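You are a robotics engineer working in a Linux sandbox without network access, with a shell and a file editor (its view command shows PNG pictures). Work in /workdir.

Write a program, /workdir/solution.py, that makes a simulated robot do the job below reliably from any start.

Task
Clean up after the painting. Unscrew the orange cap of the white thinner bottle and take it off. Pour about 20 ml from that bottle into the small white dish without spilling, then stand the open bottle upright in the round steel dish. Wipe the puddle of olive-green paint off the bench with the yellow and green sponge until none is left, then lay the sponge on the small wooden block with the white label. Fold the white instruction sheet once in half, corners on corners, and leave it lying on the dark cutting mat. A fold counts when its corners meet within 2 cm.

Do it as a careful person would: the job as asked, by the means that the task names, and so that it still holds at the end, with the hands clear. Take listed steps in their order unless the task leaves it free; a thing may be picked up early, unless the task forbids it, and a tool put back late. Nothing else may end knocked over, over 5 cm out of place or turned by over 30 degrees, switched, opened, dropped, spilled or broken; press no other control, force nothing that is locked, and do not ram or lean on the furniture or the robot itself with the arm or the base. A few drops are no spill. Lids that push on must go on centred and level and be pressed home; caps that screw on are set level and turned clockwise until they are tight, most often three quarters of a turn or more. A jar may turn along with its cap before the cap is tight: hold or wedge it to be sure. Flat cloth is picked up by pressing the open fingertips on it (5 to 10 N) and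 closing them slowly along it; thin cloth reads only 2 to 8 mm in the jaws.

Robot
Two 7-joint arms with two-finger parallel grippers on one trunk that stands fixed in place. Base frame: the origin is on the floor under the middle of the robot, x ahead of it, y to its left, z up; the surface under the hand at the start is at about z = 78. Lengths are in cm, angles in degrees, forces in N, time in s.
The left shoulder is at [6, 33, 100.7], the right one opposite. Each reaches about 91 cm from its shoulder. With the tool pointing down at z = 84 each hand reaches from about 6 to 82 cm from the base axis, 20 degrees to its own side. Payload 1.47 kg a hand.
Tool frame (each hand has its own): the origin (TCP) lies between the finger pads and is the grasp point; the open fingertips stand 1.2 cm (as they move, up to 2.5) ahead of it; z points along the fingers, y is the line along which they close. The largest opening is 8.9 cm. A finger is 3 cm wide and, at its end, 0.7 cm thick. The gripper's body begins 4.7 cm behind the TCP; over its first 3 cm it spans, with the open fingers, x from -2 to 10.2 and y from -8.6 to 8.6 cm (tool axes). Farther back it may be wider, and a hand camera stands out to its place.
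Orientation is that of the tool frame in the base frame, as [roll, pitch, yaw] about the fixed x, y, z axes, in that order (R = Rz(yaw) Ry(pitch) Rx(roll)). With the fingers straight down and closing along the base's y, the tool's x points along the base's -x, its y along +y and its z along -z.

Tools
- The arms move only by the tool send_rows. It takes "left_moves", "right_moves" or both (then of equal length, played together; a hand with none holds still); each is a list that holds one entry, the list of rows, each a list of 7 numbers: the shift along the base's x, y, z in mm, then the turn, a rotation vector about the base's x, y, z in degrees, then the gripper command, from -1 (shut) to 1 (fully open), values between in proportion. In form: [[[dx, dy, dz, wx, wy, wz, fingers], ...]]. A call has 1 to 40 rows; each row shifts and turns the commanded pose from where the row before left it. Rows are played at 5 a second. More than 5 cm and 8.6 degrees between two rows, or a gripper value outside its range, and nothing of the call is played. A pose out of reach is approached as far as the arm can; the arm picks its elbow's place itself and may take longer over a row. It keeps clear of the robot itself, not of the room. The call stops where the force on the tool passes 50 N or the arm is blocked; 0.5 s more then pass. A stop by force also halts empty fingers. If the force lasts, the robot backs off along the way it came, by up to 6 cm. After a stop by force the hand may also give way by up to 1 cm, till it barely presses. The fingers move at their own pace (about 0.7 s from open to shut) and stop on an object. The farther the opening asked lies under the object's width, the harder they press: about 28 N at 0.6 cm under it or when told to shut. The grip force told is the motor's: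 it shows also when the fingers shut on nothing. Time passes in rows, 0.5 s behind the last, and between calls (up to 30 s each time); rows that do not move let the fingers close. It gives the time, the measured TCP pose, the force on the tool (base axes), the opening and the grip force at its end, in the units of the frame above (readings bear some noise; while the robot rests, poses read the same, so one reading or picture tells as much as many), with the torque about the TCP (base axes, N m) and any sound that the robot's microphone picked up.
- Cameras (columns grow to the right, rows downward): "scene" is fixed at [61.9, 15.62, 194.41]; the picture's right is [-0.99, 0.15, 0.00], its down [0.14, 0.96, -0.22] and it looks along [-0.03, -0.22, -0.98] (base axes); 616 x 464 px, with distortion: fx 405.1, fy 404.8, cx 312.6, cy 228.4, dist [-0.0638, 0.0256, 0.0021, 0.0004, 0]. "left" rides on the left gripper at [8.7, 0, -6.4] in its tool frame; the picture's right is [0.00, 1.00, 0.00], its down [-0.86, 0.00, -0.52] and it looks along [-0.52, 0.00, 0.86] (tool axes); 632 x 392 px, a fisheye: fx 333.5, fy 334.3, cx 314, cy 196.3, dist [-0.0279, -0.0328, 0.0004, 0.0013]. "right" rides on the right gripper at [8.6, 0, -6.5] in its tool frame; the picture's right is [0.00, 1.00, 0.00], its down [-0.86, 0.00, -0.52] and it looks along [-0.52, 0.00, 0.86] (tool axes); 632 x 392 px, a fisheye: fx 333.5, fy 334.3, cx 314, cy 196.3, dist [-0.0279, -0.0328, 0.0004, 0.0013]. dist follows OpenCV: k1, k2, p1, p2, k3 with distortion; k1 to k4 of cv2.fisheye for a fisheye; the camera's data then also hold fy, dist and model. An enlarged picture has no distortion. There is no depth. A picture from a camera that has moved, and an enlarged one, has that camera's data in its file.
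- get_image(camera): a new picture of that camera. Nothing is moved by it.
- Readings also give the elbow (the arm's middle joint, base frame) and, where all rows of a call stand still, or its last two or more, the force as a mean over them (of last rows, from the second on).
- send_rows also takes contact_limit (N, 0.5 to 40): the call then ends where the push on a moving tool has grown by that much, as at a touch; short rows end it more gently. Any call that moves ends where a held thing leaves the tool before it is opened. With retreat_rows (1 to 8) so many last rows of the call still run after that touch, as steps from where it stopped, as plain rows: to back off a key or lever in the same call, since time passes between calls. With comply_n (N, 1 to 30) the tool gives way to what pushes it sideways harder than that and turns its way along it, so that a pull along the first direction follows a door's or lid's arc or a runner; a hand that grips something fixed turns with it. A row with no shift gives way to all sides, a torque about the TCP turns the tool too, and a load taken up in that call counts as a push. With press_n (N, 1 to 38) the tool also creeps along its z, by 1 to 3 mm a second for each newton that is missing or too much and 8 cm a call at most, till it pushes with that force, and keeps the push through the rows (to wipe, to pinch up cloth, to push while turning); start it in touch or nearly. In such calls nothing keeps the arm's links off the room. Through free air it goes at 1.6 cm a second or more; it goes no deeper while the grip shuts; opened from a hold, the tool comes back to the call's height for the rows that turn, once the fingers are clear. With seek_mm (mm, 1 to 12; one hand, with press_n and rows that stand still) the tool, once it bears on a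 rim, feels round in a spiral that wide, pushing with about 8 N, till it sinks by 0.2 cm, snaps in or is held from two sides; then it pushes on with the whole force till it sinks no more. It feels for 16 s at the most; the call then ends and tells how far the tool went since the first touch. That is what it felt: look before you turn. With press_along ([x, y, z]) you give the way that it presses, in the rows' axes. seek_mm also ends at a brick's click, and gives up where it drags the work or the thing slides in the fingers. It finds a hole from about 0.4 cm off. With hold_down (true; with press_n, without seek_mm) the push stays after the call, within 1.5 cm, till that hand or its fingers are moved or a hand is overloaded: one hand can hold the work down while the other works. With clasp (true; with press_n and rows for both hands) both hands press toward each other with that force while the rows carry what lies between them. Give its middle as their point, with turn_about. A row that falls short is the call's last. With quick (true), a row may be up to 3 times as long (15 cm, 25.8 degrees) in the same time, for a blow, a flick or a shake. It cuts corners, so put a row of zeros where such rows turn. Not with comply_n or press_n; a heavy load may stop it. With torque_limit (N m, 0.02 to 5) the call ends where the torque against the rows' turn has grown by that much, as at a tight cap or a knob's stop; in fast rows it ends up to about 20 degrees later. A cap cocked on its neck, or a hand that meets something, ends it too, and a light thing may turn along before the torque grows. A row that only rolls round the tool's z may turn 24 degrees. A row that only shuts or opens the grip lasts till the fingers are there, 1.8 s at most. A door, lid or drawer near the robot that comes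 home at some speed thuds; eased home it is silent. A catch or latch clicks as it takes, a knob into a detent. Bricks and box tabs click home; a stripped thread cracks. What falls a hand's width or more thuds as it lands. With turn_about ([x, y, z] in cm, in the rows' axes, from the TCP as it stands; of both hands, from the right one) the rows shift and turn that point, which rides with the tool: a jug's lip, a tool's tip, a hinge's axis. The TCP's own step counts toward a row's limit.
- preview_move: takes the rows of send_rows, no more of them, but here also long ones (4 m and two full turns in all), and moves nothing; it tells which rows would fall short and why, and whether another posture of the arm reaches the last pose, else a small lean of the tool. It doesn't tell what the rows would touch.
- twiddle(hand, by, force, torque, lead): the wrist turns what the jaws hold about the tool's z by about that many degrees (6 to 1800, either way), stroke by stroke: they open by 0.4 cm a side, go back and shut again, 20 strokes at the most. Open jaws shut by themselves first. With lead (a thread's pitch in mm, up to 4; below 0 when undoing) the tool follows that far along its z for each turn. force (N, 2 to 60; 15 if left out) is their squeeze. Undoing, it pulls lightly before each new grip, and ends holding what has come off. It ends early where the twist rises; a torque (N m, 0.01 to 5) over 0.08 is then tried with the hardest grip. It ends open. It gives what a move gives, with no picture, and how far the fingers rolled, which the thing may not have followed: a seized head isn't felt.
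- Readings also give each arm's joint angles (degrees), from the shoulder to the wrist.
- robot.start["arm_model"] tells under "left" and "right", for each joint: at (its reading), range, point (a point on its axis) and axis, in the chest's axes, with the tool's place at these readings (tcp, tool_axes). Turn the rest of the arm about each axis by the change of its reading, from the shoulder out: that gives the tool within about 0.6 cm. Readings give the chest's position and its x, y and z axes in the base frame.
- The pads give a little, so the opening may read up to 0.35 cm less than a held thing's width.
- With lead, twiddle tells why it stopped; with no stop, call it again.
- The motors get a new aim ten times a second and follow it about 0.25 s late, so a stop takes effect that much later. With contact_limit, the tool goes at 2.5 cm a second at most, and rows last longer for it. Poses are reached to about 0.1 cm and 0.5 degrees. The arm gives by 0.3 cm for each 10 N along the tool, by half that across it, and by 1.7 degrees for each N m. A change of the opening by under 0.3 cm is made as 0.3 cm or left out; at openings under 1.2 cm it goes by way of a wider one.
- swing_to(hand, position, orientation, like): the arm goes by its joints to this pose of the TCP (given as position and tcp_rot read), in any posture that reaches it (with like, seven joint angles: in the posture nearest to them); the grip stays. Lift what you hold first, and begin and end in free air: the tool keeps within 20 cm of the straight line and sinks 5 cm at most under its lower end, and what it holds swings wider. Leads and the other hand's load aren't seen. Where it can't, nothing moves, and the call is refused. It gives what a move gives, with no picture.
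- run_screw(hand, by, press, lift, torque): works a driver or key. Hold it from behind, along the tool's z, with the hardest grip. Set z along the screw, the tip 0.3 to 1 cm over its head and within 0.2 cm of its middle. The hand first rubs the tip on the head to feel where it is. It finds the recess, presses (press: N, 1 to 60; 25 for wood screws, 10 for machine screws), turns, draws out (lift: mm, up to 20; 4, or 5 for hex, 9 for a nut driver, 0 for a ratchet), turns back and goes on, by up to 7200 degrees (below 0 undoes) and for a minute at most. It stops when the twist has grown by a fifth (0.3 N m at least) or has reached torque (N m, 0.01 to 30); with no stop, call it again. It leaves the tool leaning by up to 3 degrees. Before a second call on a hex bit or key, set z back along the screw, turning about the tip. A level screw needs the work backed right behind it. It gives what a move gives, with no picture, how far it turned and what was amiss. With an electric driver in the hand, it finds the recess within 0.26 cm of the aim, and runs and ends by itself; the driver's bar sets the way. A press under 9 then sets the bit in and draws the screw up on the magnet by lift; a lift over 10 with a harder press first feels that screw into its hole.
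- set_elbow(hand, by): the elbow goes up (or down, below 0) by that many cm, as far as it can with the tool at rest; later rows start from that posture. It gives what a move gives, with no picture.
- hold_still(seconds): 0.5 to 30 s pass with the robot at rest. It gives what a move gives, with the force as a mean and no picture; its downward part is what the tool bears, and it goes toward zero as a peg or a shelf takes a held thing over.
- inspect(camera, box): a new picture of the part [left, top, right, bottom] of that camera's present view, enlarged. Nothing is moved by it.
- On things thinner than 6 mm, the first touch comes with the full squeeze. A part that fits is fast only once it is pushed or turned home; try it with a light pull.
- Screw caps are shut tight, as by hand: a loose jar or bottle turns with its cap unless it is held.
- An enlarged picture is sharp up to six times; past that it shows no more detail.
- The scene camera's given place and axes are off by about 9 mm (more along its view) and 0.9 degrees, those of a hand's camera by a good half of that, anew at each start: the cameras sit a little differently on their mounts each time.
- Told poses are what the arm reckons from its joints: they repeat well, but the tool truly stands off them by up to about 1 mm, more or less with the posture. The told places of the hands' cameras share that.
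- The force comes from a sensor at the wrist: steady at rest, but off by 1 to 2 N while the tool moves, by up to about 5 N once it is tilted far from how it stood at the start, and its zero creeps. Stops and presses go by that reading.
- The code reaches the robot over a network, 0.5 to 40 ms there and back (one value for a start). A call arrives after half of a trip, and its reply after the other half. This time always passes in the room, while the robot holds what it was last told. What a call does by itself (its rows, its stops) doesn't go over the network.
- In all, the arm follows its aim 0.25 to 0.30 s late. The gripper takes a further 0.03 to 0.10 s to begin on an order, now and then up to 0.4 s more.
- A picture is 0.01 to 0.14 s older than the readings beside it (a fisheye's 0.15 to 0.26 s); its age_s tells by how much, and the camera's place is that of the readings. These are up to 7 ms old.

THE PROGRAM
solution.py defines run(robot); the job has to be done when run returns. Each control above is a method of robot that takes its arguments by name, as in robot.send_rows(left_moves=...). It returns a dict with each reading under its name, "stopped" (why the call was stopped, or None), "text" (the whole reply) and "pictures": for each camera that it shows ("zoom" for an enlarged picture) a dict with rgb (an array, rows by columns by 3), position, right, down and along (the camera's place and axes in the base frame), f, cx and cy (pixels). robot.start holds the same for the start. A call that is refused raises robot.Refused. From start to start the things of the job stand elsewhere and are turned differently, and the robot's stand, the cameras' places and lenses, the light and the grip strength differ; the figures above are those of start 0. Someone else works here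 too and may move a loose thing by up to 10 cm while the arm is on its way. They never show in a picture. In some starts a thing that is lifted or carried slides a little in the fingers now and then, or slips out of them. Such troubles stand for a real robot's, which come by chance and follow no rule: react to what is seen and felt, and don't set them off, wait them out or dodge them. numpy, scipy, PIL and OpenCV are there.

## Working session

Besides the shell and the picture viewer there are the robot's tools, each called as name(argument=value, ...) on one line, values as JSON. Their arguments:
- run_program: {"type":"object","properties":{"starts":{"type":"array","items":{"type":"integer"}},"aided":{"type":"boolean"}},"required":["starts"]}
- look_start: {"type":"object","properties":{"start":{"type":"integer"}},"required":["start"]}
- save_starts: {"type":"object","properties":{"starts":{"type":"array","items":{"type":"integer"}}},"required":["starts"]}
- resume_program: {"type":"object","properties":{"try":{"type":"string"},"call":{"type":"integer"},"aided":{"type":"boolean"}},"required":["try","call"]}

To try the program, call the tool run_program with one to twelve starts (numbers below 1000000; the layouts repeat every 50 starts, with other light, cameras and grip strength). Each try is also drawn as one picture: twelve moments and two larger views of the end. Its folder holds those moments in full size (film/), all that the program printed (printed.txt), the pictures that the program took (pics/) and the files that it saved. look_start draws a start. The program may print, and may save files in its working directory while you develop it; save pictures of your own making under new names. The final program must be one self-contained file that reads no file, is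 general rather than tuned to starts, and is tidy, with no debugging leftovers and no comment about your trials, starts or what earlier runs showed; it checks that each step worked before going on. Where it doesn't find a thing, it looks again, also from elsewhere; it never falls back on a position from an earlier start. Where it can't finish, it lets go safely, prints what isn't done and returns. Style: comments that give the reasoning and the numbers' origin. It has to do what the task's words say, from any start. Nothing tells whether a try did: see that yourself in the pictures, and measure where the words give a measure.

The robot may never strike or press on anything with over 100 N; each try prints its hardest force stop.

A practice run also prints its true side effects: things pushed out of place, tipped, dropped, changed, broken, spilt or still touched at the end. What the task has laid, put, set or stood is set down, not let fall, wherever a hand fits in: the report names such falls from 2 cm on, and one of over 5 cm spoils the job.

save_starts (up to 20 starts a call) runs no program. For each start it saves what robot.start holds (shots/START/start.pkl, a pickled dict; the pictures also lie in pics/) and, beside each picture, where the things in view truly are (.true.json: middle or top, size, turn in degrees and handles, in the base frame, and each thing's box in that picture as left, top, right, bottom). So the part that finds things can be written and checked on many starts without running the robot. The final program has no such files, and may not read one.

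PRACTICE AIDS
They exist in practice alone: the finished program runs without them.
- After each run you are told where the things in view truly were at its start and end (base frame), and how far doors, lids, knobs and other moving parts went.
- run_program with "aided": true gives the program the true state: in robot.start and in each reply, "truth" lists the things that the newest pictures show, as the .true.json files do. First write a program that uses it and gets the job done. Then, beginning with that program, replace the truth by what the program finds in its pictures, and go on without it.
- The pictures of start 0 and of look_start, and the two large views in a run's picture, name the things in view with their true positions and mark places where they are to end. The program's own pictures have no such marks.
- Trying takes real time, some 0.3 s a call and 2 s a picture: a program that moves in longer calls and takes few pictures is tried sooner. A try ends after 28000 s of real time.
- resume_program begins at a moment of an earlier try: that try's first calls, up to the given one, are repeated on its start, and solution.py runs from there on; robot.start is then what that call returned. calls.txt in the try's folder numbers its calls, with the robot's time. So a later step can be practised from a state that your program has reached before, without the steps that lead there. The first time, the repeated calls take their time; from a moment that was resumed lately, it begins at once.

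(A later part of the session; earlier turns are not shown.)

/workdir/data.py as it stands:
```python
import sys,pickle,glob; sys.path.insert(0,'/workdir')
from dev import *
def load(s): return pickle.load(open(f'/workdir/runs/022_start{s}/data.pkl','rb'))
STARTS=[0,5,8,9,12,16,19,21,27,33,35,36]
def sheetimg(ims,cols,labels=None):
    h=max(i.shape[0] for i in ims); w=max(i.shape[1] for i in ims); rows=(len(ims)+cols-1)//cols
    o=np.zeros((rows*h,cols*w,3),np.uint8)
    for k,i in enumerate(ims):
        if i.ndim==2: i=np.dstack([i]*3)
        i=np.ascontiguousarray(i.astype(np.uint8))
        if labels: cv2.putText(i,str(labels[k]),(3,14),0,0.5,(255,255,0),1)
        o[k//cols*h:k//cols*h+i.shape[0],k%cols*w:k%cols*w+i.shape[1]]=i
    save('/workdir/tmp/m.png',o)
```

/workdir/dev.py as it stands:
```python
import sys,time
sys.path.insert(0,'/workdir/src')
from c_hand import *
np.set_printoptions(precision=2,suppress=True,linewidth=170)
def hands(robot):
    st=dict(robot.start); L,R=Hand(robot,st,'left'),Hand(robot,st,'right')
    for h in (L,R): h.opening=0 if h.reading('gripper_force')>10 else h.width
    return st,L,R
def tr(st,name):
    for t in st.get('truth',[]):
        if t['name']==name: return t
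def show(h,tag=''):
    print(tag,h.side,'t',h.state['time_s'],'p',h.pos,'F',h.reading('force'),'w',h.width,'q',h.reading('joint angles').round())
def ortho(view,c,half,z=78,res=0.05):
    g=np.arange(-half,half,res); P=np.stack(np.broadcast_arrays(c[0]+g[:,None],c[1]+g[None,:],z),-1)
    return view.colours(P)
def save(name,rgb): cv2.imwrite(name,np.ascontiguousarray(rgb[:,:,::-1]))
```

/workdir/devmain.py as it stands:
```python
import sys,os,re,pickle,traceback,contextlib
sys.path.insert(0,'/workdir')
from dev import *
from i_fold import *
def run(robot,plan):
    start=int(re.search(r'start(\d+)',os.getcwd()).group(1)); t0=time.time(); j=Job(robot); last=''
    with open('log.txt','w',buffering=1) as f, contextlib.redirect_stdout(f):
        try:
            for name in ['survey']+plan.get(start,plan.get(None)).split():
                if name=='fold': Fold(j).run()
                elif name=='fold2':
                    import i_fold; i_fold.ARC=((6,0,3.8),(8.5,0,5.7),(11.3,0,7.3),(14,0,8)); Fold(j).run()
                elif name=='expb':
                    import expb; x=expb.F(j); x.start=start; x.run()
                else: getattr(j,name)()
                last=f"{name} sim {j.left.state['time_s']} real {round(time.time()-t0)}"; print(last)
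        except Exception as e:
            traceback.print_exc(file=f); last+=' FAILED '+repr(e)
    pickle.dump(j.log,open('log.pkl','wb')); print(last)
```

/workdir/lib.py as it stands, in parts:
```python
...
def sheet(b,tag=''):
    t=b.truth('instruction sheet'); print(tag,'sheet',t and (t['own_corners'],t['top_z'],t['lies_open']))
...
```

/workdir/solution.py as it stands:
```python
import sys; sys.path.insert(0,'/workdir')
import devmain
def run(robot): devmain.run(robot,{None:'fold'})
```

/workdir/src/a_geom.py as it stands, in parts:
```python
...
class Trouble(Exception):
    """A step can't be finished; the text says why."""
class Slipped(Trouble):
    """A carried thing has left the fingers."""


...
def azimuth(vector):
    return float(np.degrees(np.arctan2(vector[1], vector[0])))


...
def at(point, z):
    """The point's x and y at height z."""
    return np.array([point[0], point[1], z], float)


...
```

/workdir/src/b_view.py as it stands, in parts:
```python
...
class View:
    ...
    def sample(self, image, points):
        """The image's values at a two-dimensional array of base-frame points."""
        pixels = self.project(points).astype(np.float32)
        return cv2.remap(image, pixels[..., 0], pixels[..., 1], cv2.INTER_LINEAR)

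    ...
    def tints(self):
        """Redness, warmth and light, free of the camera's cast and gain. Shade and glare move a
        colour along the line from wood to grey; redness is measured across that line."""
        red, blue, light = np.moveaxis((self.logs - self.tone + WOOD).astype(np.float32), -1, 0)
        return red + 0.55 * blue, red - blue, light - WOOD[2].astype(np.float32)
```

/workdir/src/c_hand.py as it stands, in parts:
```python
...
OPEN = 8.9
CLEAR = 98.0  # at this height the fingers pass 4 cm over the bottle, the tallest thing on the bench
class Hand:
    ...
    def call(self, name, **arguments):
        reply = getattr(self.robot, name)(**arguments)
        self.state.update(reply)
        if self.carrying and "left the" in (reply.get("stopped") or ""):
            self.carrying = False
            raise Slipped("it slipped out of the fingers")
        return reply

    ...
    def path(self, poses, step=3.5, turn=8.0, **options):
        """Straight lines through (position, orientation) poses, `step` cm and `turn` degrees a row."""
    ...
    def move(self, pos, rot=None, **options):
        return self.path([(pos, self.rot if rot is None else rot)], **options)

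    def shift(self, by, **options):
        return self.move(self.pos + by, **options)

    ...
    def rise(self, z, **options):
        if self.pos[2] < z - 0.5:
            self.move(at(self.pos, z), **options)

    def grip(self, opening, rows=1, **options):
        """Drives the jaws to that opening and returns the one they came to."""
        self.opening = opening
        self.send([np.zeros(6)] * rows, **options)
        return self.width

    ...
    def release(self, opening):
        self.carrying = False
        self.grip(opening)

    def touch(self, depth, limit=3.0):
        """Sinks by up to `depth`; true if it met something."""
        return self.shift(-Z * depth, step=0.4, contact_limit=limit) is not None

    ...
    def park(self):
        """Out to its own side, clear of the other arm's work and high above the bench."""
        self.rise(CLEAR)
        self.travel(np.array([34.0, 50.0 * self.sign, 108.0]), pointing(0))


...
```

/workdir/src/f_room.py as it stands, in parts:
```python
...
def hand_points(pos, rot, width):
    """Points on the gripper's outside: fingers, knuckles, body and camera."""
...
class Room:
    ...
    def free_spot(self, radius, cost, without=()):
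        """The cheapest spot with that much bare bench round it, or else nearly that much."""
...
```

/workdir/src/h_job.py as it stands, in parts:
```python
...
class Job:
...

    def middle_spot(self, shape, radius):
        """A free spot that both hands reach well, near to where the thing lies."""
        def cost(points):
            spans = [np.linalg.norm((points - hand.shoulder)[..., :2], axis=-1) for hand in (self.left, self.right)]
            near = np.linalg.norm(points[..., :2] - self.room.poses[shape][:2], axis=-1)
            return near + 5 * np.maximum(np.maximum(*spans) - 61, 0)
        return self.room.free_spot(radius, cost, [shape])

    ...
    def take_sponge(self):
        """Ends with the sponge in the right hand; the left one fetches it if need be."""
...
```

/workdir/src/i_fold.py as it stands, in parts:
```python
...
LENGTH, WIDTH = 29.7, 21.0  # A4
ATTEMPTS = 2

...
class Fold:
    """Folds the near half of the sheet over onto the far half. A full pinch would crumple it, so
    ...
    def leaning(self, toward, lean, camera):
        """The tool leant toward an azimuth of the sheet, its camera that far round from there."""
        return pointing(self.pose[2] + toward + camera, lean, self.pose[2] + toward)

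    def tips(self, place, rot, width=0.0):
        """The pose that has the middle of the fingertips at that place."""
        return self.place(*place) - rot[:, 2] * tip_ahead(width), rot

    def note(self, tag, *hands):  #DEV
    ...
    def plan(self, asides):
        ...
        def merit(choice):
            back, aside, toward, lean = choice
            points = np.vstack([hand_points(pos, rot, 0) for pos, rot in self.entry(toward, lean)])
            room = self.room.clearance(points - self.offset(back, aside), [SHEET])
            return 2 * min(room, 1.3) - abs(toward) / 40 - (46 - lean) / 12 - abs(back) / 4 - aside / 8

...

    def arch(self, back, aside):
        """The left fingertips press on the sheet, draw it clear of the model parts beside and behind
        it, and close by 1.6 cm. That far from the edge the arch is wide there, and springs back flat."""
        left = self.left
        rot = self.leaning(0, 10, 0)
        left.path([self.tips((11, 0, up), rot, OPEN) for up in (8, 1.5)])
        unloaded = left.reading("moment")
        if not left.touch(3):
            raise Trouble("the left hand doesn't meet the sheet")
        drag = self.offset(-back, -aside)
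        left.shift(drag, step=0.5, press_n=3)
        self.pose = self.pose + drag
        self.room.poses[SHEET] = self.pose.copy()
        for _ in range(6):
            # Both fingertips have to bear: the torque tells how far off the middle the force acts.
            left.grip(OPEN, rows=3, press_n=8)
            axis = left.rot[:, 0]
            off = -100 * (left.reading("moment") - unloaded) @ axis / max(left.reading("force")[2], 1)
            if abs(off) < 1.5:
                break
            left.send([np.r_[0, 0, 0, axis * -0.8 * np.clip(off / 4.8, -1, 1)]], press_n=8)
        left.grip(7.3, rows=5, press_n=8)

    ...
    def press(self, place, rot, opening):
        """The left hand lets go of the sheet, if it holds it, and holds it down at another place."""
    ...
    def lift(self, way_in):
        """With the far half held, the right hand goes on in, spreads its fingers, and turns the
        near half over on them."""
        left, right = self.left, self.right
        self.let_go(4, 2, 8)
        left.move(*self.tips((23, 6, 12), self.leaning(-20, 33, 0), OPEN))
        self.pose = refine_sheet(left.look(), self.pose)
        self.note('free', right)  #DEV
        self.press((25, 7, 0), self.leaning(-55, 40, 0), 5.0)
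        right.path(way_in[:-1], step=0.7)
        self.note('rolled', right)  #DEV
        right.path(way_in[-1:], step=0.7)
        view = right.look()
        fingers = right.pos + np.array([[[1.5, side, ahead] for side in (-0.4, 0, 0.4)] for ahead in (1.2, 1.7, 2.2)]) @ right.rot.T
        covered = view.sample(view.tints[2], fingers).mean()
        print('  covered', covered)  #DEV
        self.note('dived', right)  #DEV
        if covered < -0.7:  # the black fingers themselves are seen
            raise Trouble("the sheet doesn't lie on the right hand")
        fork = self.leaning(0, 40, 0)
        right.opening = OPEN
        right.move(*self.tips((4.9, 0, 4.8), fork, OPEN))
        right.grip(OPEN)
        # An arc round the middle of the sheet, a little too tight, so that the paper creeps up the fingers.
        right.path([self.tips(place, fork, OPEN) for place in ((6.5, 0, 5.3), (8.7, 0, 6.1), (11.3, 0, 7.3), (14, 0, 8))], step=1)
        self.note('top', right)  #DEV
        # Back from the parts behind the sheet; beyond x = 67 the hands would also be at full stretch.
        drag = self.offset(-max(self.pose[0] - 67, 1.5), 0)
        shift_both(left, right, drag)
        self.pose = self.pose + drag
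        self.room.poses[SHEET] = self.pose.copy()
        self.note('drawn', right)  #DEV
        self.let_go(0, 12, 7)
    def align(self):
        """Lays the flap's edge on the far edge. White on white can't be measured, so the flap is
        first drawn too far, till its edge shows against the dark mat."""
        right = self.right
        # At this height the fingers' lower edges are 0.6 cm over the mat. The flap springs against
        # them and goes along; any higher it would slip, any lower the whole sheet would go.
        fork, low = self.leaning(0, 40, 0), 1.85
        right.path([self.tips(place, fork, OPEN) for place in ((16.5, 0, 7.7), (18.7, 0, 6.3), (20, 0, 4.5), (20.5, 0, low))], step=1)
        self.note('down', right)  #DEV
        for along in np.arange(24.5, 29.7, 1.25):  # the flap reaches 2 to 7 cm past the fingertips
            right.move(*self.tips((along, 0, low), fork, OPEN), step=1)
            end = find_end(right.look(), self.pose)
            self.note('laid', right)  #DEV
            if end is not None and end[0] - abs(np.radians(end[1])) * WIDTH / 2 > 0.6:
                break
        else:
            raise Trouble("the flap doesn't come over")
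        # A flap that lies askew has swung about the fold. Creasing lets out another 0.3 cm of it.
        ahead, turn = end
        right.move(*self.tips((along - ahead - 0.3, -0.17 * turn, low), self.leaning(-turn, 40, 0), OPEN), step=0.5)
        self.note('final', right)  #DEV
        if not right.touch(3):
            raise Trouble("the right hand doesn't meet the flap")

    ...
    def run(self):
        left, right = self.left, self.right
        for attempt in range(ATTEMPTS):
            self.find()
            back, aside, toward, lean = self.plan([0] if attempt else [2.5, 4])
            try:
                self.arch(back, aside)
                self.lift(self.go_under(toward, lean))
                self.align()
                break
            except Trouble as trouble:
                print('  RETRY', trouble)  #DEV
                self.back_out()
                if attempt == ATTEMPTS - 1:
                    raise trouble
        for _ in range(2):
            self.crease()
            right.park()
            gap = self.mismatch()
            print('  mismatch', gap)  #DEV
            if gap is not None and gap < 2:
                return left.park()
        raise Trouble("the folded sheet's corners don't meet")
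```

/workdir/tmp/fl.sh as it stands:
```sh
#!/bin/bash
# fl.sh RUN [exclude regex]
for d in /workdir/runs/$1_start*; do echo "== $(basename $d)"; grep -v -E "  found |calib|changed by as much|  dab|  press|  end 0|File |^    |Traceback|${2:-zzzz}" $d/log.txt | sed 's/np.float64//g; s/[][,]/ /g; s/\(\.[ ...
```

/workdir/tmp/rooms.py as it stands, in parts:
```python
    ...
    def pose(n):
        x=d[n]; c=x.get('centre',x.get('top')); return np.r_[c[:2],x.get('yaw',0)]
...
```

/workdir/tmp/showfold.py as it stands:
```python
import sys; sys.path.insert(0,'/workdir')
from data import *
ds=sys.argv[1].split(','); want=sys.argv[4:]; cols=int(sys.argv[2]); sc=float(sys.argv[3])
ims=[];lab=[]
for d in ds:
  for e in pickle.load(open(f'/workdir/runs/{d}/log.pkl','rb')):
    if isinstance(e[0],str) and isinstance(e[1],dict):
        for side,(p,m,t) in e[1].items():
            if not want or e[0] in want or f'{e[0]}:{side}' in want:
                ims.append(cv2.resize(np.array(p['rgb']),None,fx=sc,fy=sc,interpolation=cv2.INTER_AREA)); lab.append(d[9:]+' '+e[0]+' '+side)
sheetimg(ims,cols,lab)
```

```bash
cd /workdir; tmp/fl.sh 032 'survey| under|  sides| pinned| drawn' | sed 's/ 0\.[34] / _ /g'; python tmp/showfold.py 032_start20,032_start8,032_start23,032_start2 5 0.5 under free rolled dived top
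```

```text
== 032_start2
 plan (0 2.5 0 46) 2.28
 SHORT right -0.65 -2.06 0.54 -2.79 -2.43 2.75 26.2 -8.2 11.9 136.4 -59.1 25. -2.3 
 mouth 1.9 1.75 2.05 2.4 2.4 2. 1.3 0.5 0.2 -0.5 1.97
 arch -0.3 9.4 0.0 _ -10.1 0.1 29.5 -9.7 _ 28.8 11.0 _ 29.12 29.2 
 opened 0.0 10.3 3.9 _ -10.5 3.5 29.2 -10.0 _ 29.0 10.9 _ 29.13 28.99 
 free 0.5 10.4 3.8 0.6 -10.4 3.9 29.4 -10.3 _ 29.3 10.5 _ 29.02 29.04 
 rolled 2.1 10.0 7.6 1.6 -10.6 5.8 29.4 -10.3 _ 29.4 10.5 _ 28.3 28.37 
 covered -0.90
 dived 2.9 10.4 8.3 3.2 -10.4 8.3 29.4 -10.3 _ 29.4 10.5 _ 27.69 27.4 
 RETRY the sheet doesn't lie on the right hand
 plan (0 0 0 46) 2.6
 mouth 1.8 1.8 2.45 2.95 2.95 2.95 2.35 1.55 0.8 0.0 2.2
 arch 0.5 9.6 0.0 _ -9.8 0.0 29.7 -10.5 _ 29.6 10.3 _ 29.1 29.27 
 opened 0.5 10.4 2.6 _ -10.2 2.4 29.6 -10.4 _ 29.6 10.5 _ 29.22 29.28 
 free 0.2 10.5 2.7 0.2 -10.1 3.0 29.4 -10.3 _ 29.5 10.5 _ 29.32 29.24 
 rolled 1.5 10.4 6.1 1.4 -10.3 5.9 29.4 -10.3 _ 29.5 10.5 _ 28.51 28.48 
 covered -0.06
 dived 2.5 10.5 7.5 2.6 -10.2 7.7 29.4 -10.3 _ 29.5 10.5 _ 27.84 27.81 
 top 16.9 10.5 12.7 18.0 -10.2 12.1 29.4 -10.3 _ 29.5 10.5 _ 17.58 16.37 
 down 26.0 10.4 _ 25.4 -10.5 _ 29.7 -10.2 _ 29.7 10.6 _ 3.75 4.36 
 laid 30.0 10.2 _ 29.2 -10.5 _ 29.7 -10.2 _ 29.7 10.6 _ 0.51 0.65 
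 laid 31.3 10.3 _ 30.4 -10.6 _ 29.7 -10.2 _ 29.7 10.6 _ 1.62 0.77 
 final 29.4 10.8 _ 29.6 -9.9 _ 29.7 -10.2 _ 29.7 10.6 _ 0.37 0.37 
 end 29.6 10.7 _ 29.4 -10.1 _ 29.4 -10.2 _ 29.7 10.6 _ 0.17 0.14 
 mismatch 0.64
fold sim 218.0 real 753
== 032_start20
 plan (0 2.5 0 46) 2.28
 mouth 2.95 2.25 1.9 2.3 2.65 2.65 2.2 1.3 0.45 0.5 2.17
 arch _ 9.5 0.0 0.7 -9.8 0.1 29.6 -10.5 _ 29.5 10.3 _ 29.24 28.93 
 opened 0.7 10.4 3.5 0.8 -10.4 3.3 29.6 -10.3 _ 29.6 10.6 _ 29.05 29.03 
 free 0.8 10.6 3.4 0.8 -10.1 3.6 29.8 -10.1 _ 29.8 10.6 _ 29.13 29.16 
 rolled 2.4 10.2 7.0 1.9 -10.5 5.4 29.9 -10.1 _ 29.8 10.6 _ 28.19 28.46 
 covered -0.11
 dived 3.5 10.4 8.1 3.4 -10.3 7.8 29.9 -10.1 _ 29.8 10.6 _ 27.39 27.52 
 top 15.4 12.3 9.9 18.6 -8.1 12.2 29.9 -10.1 _ 29.8 10.6 _ 17.35 16.52 
 down 23.1 11.9 _ 25.8 -8.7 _ 30.0 -10.1 _ 29.8 10.6 _ 6.85 4.44 
 laid 27.3 11.8 _ 29.5 -8.9 _ 30.0 -10.1 _ 29.8 10.6 _ 2.79 1.35 
 laid 28.5 11.7 _ 30.8 -8.9 _ 30.1 -10.1 _ 29.7 10.6 _ 1.64 1.44 
 laid 29.8 11.8 _ 32.0 -8.9 _ 30.1 -10.1 _ 29.7 10.6 _ 1.2 2.28 
 laid 31.2 11.6 _ 33.0 -9.0 _ 30.1 -10.1 _ 29.7 10.6 _ 1.78 3.09 
 final 29.3 10.6 _ 29.3 -10.2 _ 30.1 -10.1 _ 29.7 10.6 _ 0.42 0.81 
 end 29.5 10.7 0.5 29.7 -10.1 _ 29.8 -10.1 _ 29.5 10.7 _ 0.2 0.14 
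 mismatch 0.32
fold sim 171.9 real 621
== 032_start23
 plan (-1 2.5 -40 46) 1.03
 mouth 0.7 1.15 1.7 2.3 2.8 2.95 2.6 1.95 1.15 0.5 2.17
 arch 0.6 9.5 0.0 0.7 -9.9 _ 29.5 -10.9 _ 29.7 9.7 _ 29.09 28.82 
 opened 0.9 10.3 3.3 0.9 -10.4 3.5 29.7 -10.4 _ 29.7 10.3 _ 29.01 28.95 
 free 1.1 10.5 4.1 0.7 -10.4 2.9 29.8 -10.4 _ 29.8 10.4 _ 29.01 29.19 
 rolled 2.5 10.0 7.1 2.0 -10.7 5.2 29.9 -10.4 _ 29.9 10.3 _ 28.2 28.32 
 covered -0.56
 dived 4.6 10.3 8.1 4.3 -10.4 7.7 29.9 -10.4 _ 29.9 10.3 _ 26.51 26.62 
 top 17.0 10.0 11.7 17.0 -10.8 10.8 29.9 -10.4 _ 29.9 10.3 _ 17.2 16.61 
 down 25.0 10.2 _ 24.7 -10.6 _ 30.1 -10.3 _ 30.0 10.5 _ 5.05 5.45 
 laid 28.9 10.2 _ 28.7 -10.6 _ 30.1 -10.3 _ 30.0 10.5 _ 1.17 1.46 
 laid 30.1 10.3 _ 30.0 -10.4 _ 30.1 -10.3 _ 30.0 10.5 _ 0.24 0.17 
 laid 31.5 10.2 _ 31.3 -10.5 _ 30.1 -10.3 _ 30.0 10.5 _ 1.51 1.2 
 final 29.3 10.4 _ 29.3 -10.5 _ 30.1 -10.3 _ 30.0 10.5 _ 0.73 0.83 
 end 29.6 10.6 _ 30.0 -10.2 _ 30.1 -10.2 _ 29.6 10.6 _ 0.1 0.14 
 mismatch 6.32e-14
fold sim 158.9 real 552
== 032_start8
 plan (0 2.5 -20 46) 1.69
 mouth 0.55 0.95 1.65 2.6 2.95 2.95 2.45 1.3 0.5 0.25 2.18
 arch _ 8.8 0.0 0.9 -10.2 0.0 30.1 -10.3 _ 29.5 10.5 0.5 29.24 29.26 
 opened 1.0 10.2 3.4 1.0 -10.6 3.2 29.9 -10.5 _ 29.9 10.3 _ 29.03 29.12 
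 free 0.9 10.3 3.7 0.7 -10.4 3.0 29.8 -10.4 _ 29.8 10.3 _ 29.06 29.2 
 rolled 2.4 10.0 6.9 1.9 -10.6 5.1 29.8 -10.4 _ 29.8 10.4 _ 28.17 28.3 
 covered -0.73
 dived 4.2 10.3 7.8 4.0 -10.4 7.5 29.8 -10.4 _ 29.8 10.4 _ 26.63 26.76 
 RETRY the sheet doesn't lie on the right hand
 plan (0 0 -20 46) 2.00
 mouth 1.45 2. 2.45 2.7 2.7 2.35 1.75 1.1 0.55 -0.25 2.18
 arch _ 9.5 0.0 0.8 -10.3 0.0 29.7 -10.6 _ 29.7 10.2 _ 29.24 28.86 
 opened _ 9.9 1.5 0.5 -10.4 2.8 29.7 -10.5 _ 29.6 10.4 _ 29.34 29.28 
 free _ 10.3 2.0 _ -10.2 2.3 29.7 -10.4 _ 29.8 10.3 _ 29.44 29.35 
 rolled 1.4 9.9 5.7 1.4 -10.6 4.9 29.9 -10.4 _ 29.8 10.3 _ 28.92 28.88 
 covered 0.04
 dived 2.4 10.0 7.4 2.4 -10.6 6.9 29.9 -10.4 _ 29.8 10.3 _ 28.3 28.29 
 top 17.3 10.0 12.4 17.3 -10.6 11.9 29.9 -10.4 _ 29.8 10.3 _ 17.3 17.1 
 down 25.5 10.3 _ 25.9 -10.4 0.9 29.9 -10.5 _ 29.8 10.3 _ 4.31 4.05 
 laid 29.6 10.4 0.7 29.8 -10.3 1.1 29.9 -10.5 _ 29.8 10.3 _ 0.37 0.83 
 laid 30.8 10.4 0.7 31.2 -10.4 1.1 29.9 -10.5 _ 29.8 10.3 _ 1.06 1.54 
 final 29.3 10.0 0.7 29.0 -10.7 1.1 29.9 -10.5 _ 29.8 10.3 _ 0.66 1.24 
 end 29.5 10.1 _ 29.4 -10.7 0.5 29.6 -10.6 _ 29.6 10.2 _ 0.17 _ 
 mismatch 6.32e-14
fold sim 222.2 real 721
```

View /workdir/tmp/m.png

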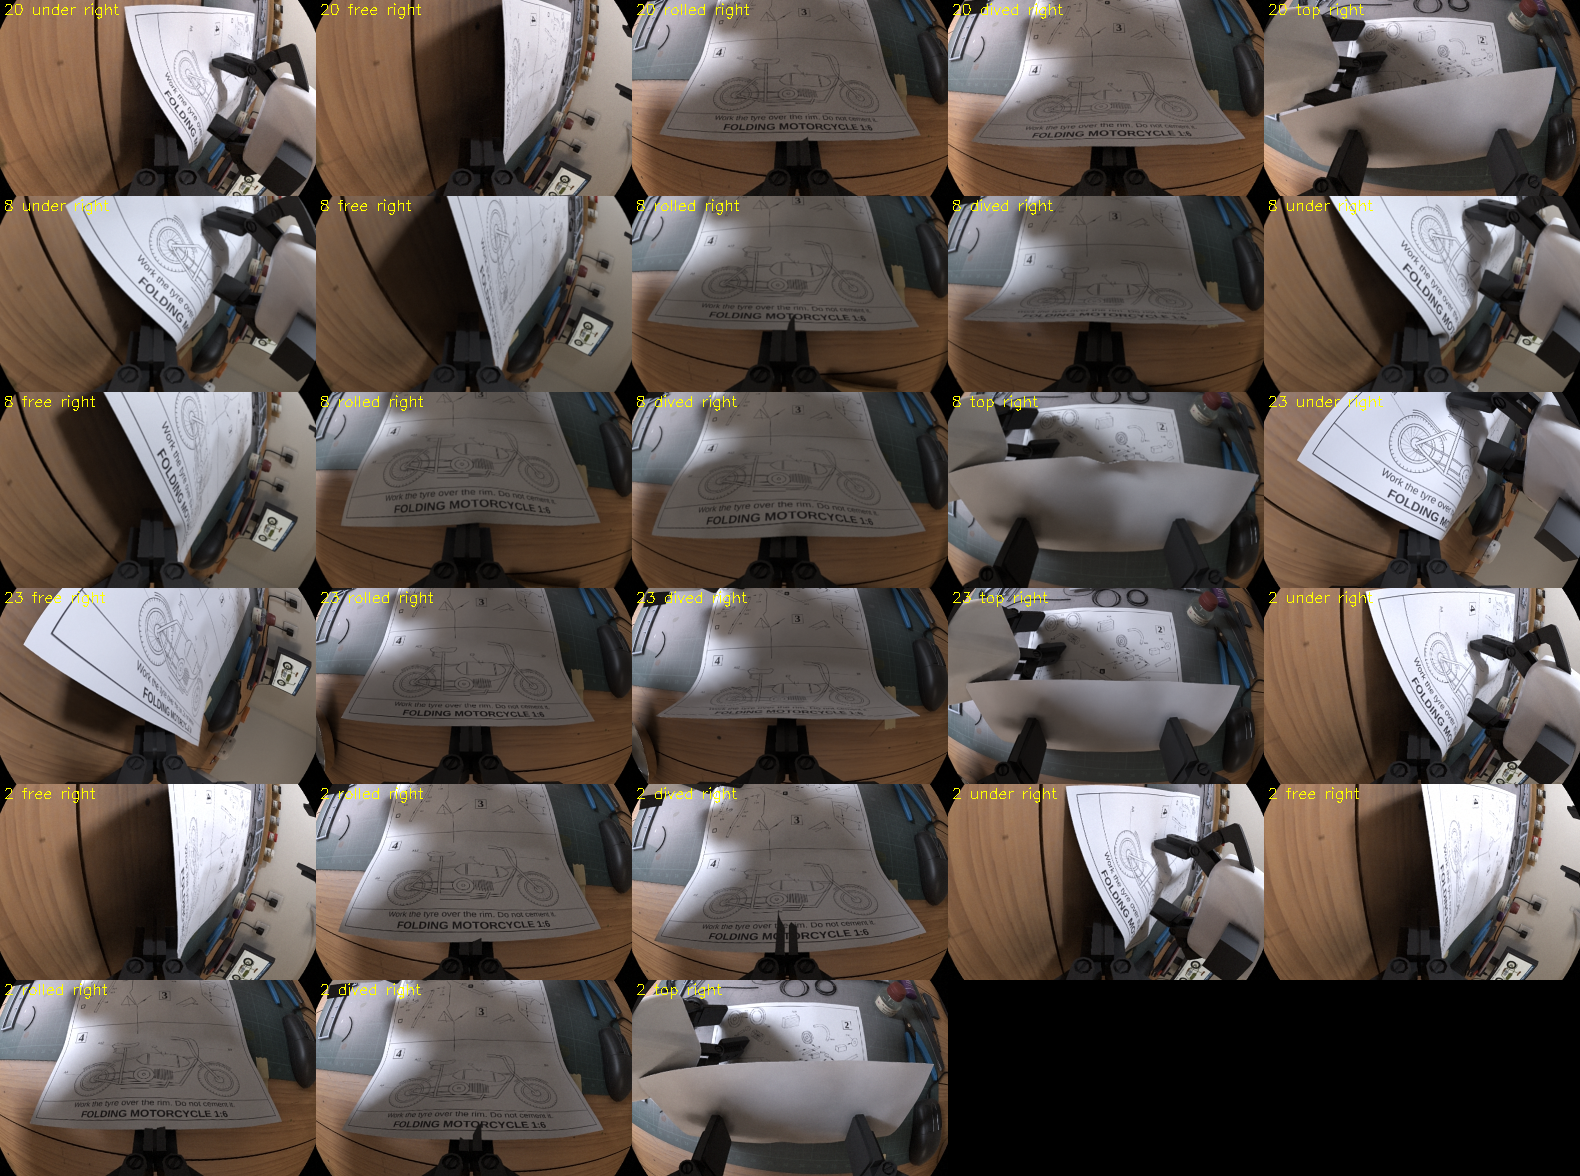

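```bash
cd /workdir; cat > tmp/hold.py <<'EOF'
import sys; sys.path.insert(0,'/workdir')
from data import *
from i_fold import *
class J: left=right=room=None
f=Fold(J); f.pose=np.array([69.65,-5,4.])
def flap(s,z):
    line=np.vstack([np.linspace((s-4,z-5),(s+1.15,z+.96),10),np.linspace((s+1.15,z+.96),(s+4,z+4.6),10)])
    return np.array([f.place(a,y,u) for a,u in line for y in np.arange(-2,10.6,.5)])
for place,toward,lean,op in [((25,7),-55,40,5),((26.3,7),-55,40,5),((26.3,7),-62,47,5),((26.3,7),-62,55,5),((26.5,7.3),-55,55,4),((26.5,7.3),-65,55,4),((26.5,7),-45,55,4),((26.5,7.3),-70,60,4)]:
    pos,rot=f.tips((*place,0.3+1.5*np.sin(np.radians(lean))),f.leaning(toward,lean,0),op)
    pts=hand_points(pos,rot,op); body=np.array([(x,y,z) for x in (-3.8,0,3.8) for y in (-6,-3,0,3,6) for z in (-7,-9,-11)]+[(4.5*np.cos(a),4.5*np.sin(a),z) for a in np.arange(0,6.3,.4) for z in (-13,-16,-19,-22)])
    pts=np.vstack([pts,pos+body@rot.T]); w=pos-rot[:,2]*22
    def gap(s,z):
        fl=flap(s,z); d=np.linalg.norm(pts[:,None]-fl,axis=-1); return d.min().round(1)
    print(place,toward,lean,op,'reach',np.linalg.norm(w-[6,33,100.7]).round(1),'gap',gap(14,8),gap(13,7.7),gap(12,7.5),'lowest body',(pts[:,2][np.linalg.norm(pts-pos,axis=1)>5].min()-78).round(1))
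EOF
python tmp/hold.py
```

```text
(25, 7) -55 40 5 reach 66.0 gap 0.2 0.6 0.3 lowest body 4.8
(26.3, 7) -55 40 5 reach 67.3 gap 0.6 0.1 0.8 lowest body 4.8
(26.3, 7) -62 47 5 reach 67.0 gap 0.7 1.2 2.0 lowest body 4.3
(26.3, 7) -62 55 5 reach 65.8 gap 0.7 1.2 1.7 lowest body 3.7
(26.5, 7.3) -55 55 4 reach 64.2 gap 0.5 0.7 0.8 lowest body 3.7
(26.5, 7.3) -65 55 4 reach 66.6 gap 1.2 1.7 2.4 lowest body 3.7
(26.5, 7) -45 55 4 reach 62.5 gap 0.3 0.2 0.2 lowest body 3.7
(26.5, 7.3) -70 60 4 reach 67.6 gap 2.5 3.0 3.4 lowest body 3.0
```

```bash
cd /workdir; python - <<'EOF'
p='/workdir/src/i_fold.py'; s=open(p).read()
s=s.replace("self.press((25, 7, 0), self.leaning(-55, 40, 0), 5.0)","self.press((26.5, 7.3, 0), self.leaning(-68, 57, 0), 4.5)  # flat and from the side, out of the flap's way")
s=s.replace("(11.3, 0, 7.3), (14, 0, 8))","(11.3, 0, 7.3), (13.5, 0, 7.9))")
s=s.replace("for side in (-0.4, 0, 0.4)] for ahead in (1.2, 1.7, 2.2)]","for side in (-0.4, -0.2, 0, 0.2, 0.4)] for ahead in (1.2, 1.6, 2.0)]")
s=s.replace("fingers).mean()\n        print('  covered', covered)","fingers).max()\n        print('  covered', covered, view.sample(view.tints[2], fingers).mean())")
s=s.replace("- abs(back) / 4 - aside / 8","- abs(back - (self.pose[0] > 68)) / 4 - aside / 8")
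s=s.replace("def arch(self, back, aside):","def arch(self, back, aside, opening):").replace("left.grip(7.3, rows=5, press_n=8)","left.grip(opening, rows=5, press_n=8)").replace("self.arch(back, aside)","self.arch(back, aside, 7.3 - 0.2 * attempt)")
s=s.replace("ATTEMPTS = 2","ATTEMPTS = 4")
for tag in ('under','opened','free','rolled','drawn','pinned','found'):
    s=''.join(l for l in s.splitlines(True) if f"self.note('{tag}'" not in l)
open(p,'w').write(s)

p='/workdir/src/a_geom.py'; s=open(p).read()
s=s.replace('''    """A carried thing has left the fingers."""
''','''    """A carried thing has left the fingers of a hand."""

    def __init__(self, hand):
        super().__init__(f"it slipped out of the {hand.side} hand")
        self.hand = hand
''')
open(p,'w').write(s)
p='/workdir/src/c_hand.py'; s=open(p).read()
s=s.replace('raise Slipped("it slipped out of the fingers")','''print('  SLIP', self.side, reply["stopped"], self.pos, self.state["time_s"])  #DEV
            raise Slipped(self)''')
open(p,'w').write(s)

p='/workdir/src/h_job.py'; s=open(p).read()
s=s.replace('''    def middle_spot(self''','''    def despite_slips(self, step, shape):
        """Does a step that takes a thing up, and begins it anew when the thing slips out."""
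        for _ in range(4):
            try:
                return step()
            except Slipped as slip:
                hand = slip.hand
                self.room.poses[shape] = at(hand.pos, azimuth(hand.rot[:, 0]))
                hand.release(OPEN)
                hand.rise(CLEAR)
        raise Trouble(f"the {shape.name} keeps slipping out of the fingers")

    def clear_hands(self):
        """Stands whatever a hand still holds on a free spot, and parks both hands."""
        for hand in self.left, self.right:
            if hand.carrying:
                spot = self.room.free_spot(7, lambda points: np.abs(np.linalg.norm(points - hand.shoulder, axis=-1) - 55))
                hand.rise(CLEAR)
                hand.move(at(spot, hand.pos[2]), step=2)
                hand.touch(hand.pos[2] - BENCH)
                hand.release(OPEN)
            if hand.pos[2] < CLEAR + 1:
                hand.shift(-5 * hand.rot[:, 2], step=2)
            hand.park()

    def middle_spot(self''')
s=s.replace('''        right = self.right
        self.left.park()
        z = 81.8 + BLOCK.top - BENCH
''','''        right = self.right
        self.left.park()
        if not right.carrying:
            self.take_sponge()
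        z = 81.8 + BLOCK.top - BENCH
''')
open(p,'w').write(s)
EOF
cat > src/j_run.py <<'EOF'
from i_fold import *


# --------------------------------------------------------------- the whole job

def run(robot):
    job = Job(robot)
    run.job = job  #DEV
    undone = []

    def attempt(what, step, *arguments):
        """Does one step; true if it worked."""
        try:
            step(*arguments)
            print('DONE', what, job.left.state['time_s'])  #DEV
            return True
        except (Trouble, robot.Refused) as trouble:
            import traceback; print('FAIL', what, repr(trouble), traceback.format_exc().split('File ')[-2][:150].replace('\n', ' '))  #DEV
            undone.append(f"{what} ({trouble})")
            return False

    if not attempt("the whole job", job.survey):
        print("Not done:", undone[0])
        return
    if attempt("opening the bottle, and so pouring and standing it in the steel dish", job.despite_slips, job.uncap, CAP):
        attempt("laying the cap aside", job.put_cap_aside)
        attempt("pouring 20 ml into the white dish", job.pour)
        attempt("standing the bottle in the steel dish", job.stand_bottle)
    attempt("clearing the hands", job.clear_hands)
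    attempt("wiping up the paint", job.despite_slips, job.wipe, SPONGE)
    attempt("laying the sponge on the block", job.despite_slips, job.lay_sponge, SPONGE)
    attempt("clearing the hands", job.clear_hands)
    attempt("folding the sheet", Fold(job).run)
    attempt("clearing the hands", job.clear_hands)
    print("Not done: " + "; ".join(undone) if undone else "The job is done.")
EOF
cat > build.py <<'EOF'
import glob,re,sys
HEAD=open('/workdir/src/head.txt').read()
out=HEAD
for f in sorted(glob.glob('/workdir/src/[a-z]_*.py')):
    lines=[l for l in open(f).read().splitlines() if not re.match(r'from [a-z]_\w+ import \*',l) and '#DEV' not in l]
    out+='\n'.join(lines).strip('\n')+'\n\n\n'
out=re.sub(r'\n{4,}','\n\n\n',out); out=re.sub(r'\n\n\n(    )',r'\n\n\1',out)
open(sys.argv[1] if len(sys.argv)>1 else '/workdir/solution.py','w').write(out.rstrip('\n')+'\n')
EOF
cat > src/head.txt <<'EOF'
"""Cleans up after the painting: opens the thinner bottle, pours 20 ml, stands the bottle in the
steel dish, wipes up the paint, lays the sponge on the block and folds the instruction sheet.

Lengths are in cm and angles in degrees, in the robot's base frame. All places come from the two
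hand cameras. Each thing is looked at again just before a hand goes to it, since it may have been moved.
"""

EOF
cat >> devmain.py <<'EOF'
def whole(robot):
    import j_run
    t0=time.time()
    with open('log.txt','w',buffering=1) as f, contextlib.redirect_stdout(f):
        try: j_run.run(robot)
        except Exception as e: traceback.print_exc(file=f); print('CRASH',repr(e))
    j=j_run.run.job; pickle.dump(j.log,open('log.pkl','wb'))
    print(open('log.txt').read().splitlines()[-1],'real',round(time.time()-t0))
EOF
cat > tmp/dev_solution.py <<'EOF'
import sys; sys.path.insert(0,'/workdir')
import devmain
def run(robot): devmain.whole(robot)
EOF
python build.py; python -m pyflakes solution.py 2>&1 | head; python -c "import solution"; wc solution.py
```

```text
python3.13: No module named pyflakes
 1570  9401 76882 solution.py
```

```bash
cd /workdir && wc -l src/*.py && python build.py && wc -l solution.py && cat tmp/dev_solution.py && cat src/devmain.py 2>/dev/null | head -100; ls; ls tmp
```

```text
   89 src/a_geom.py
   83 src/b_view.py
  163 src/c_hand.py
   94 src/d_calib.py
  156 src/e_find.py
  106 src/f_room.py
   86 src/g_liquid.py
  498 src/h_job.py
  315 src/i_fold.py
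   35 src/j_run.py
 1625 total
1570 solution.py
import sys; sys.path.insert(0,'/workdir')
import devmain
def run(robot): devmain.whole(robot)
__pycache__
build.py
data.py
dev.py
devmain.py
exp_fold14.py
expa.py
expb.py
lib.py
montage.py
pics
runs
shots
solution.py
src
start0
tmp
truth.py
v.sh
alltruth.pkl
c1.py
c2.py
c3.py
c4.py
c5.py
d1.py
dev_solution.py
fl.sh
hold.py
i_fold_old.py
i_fold_v2.py
k1.py
k2.py
l1.py
l2.py
logs.sh
m.png
m1.png
mounts.pkl
mouth.py
p2.py
plans.py
prof.py
rooms.py
showfold.py
t1.py
```

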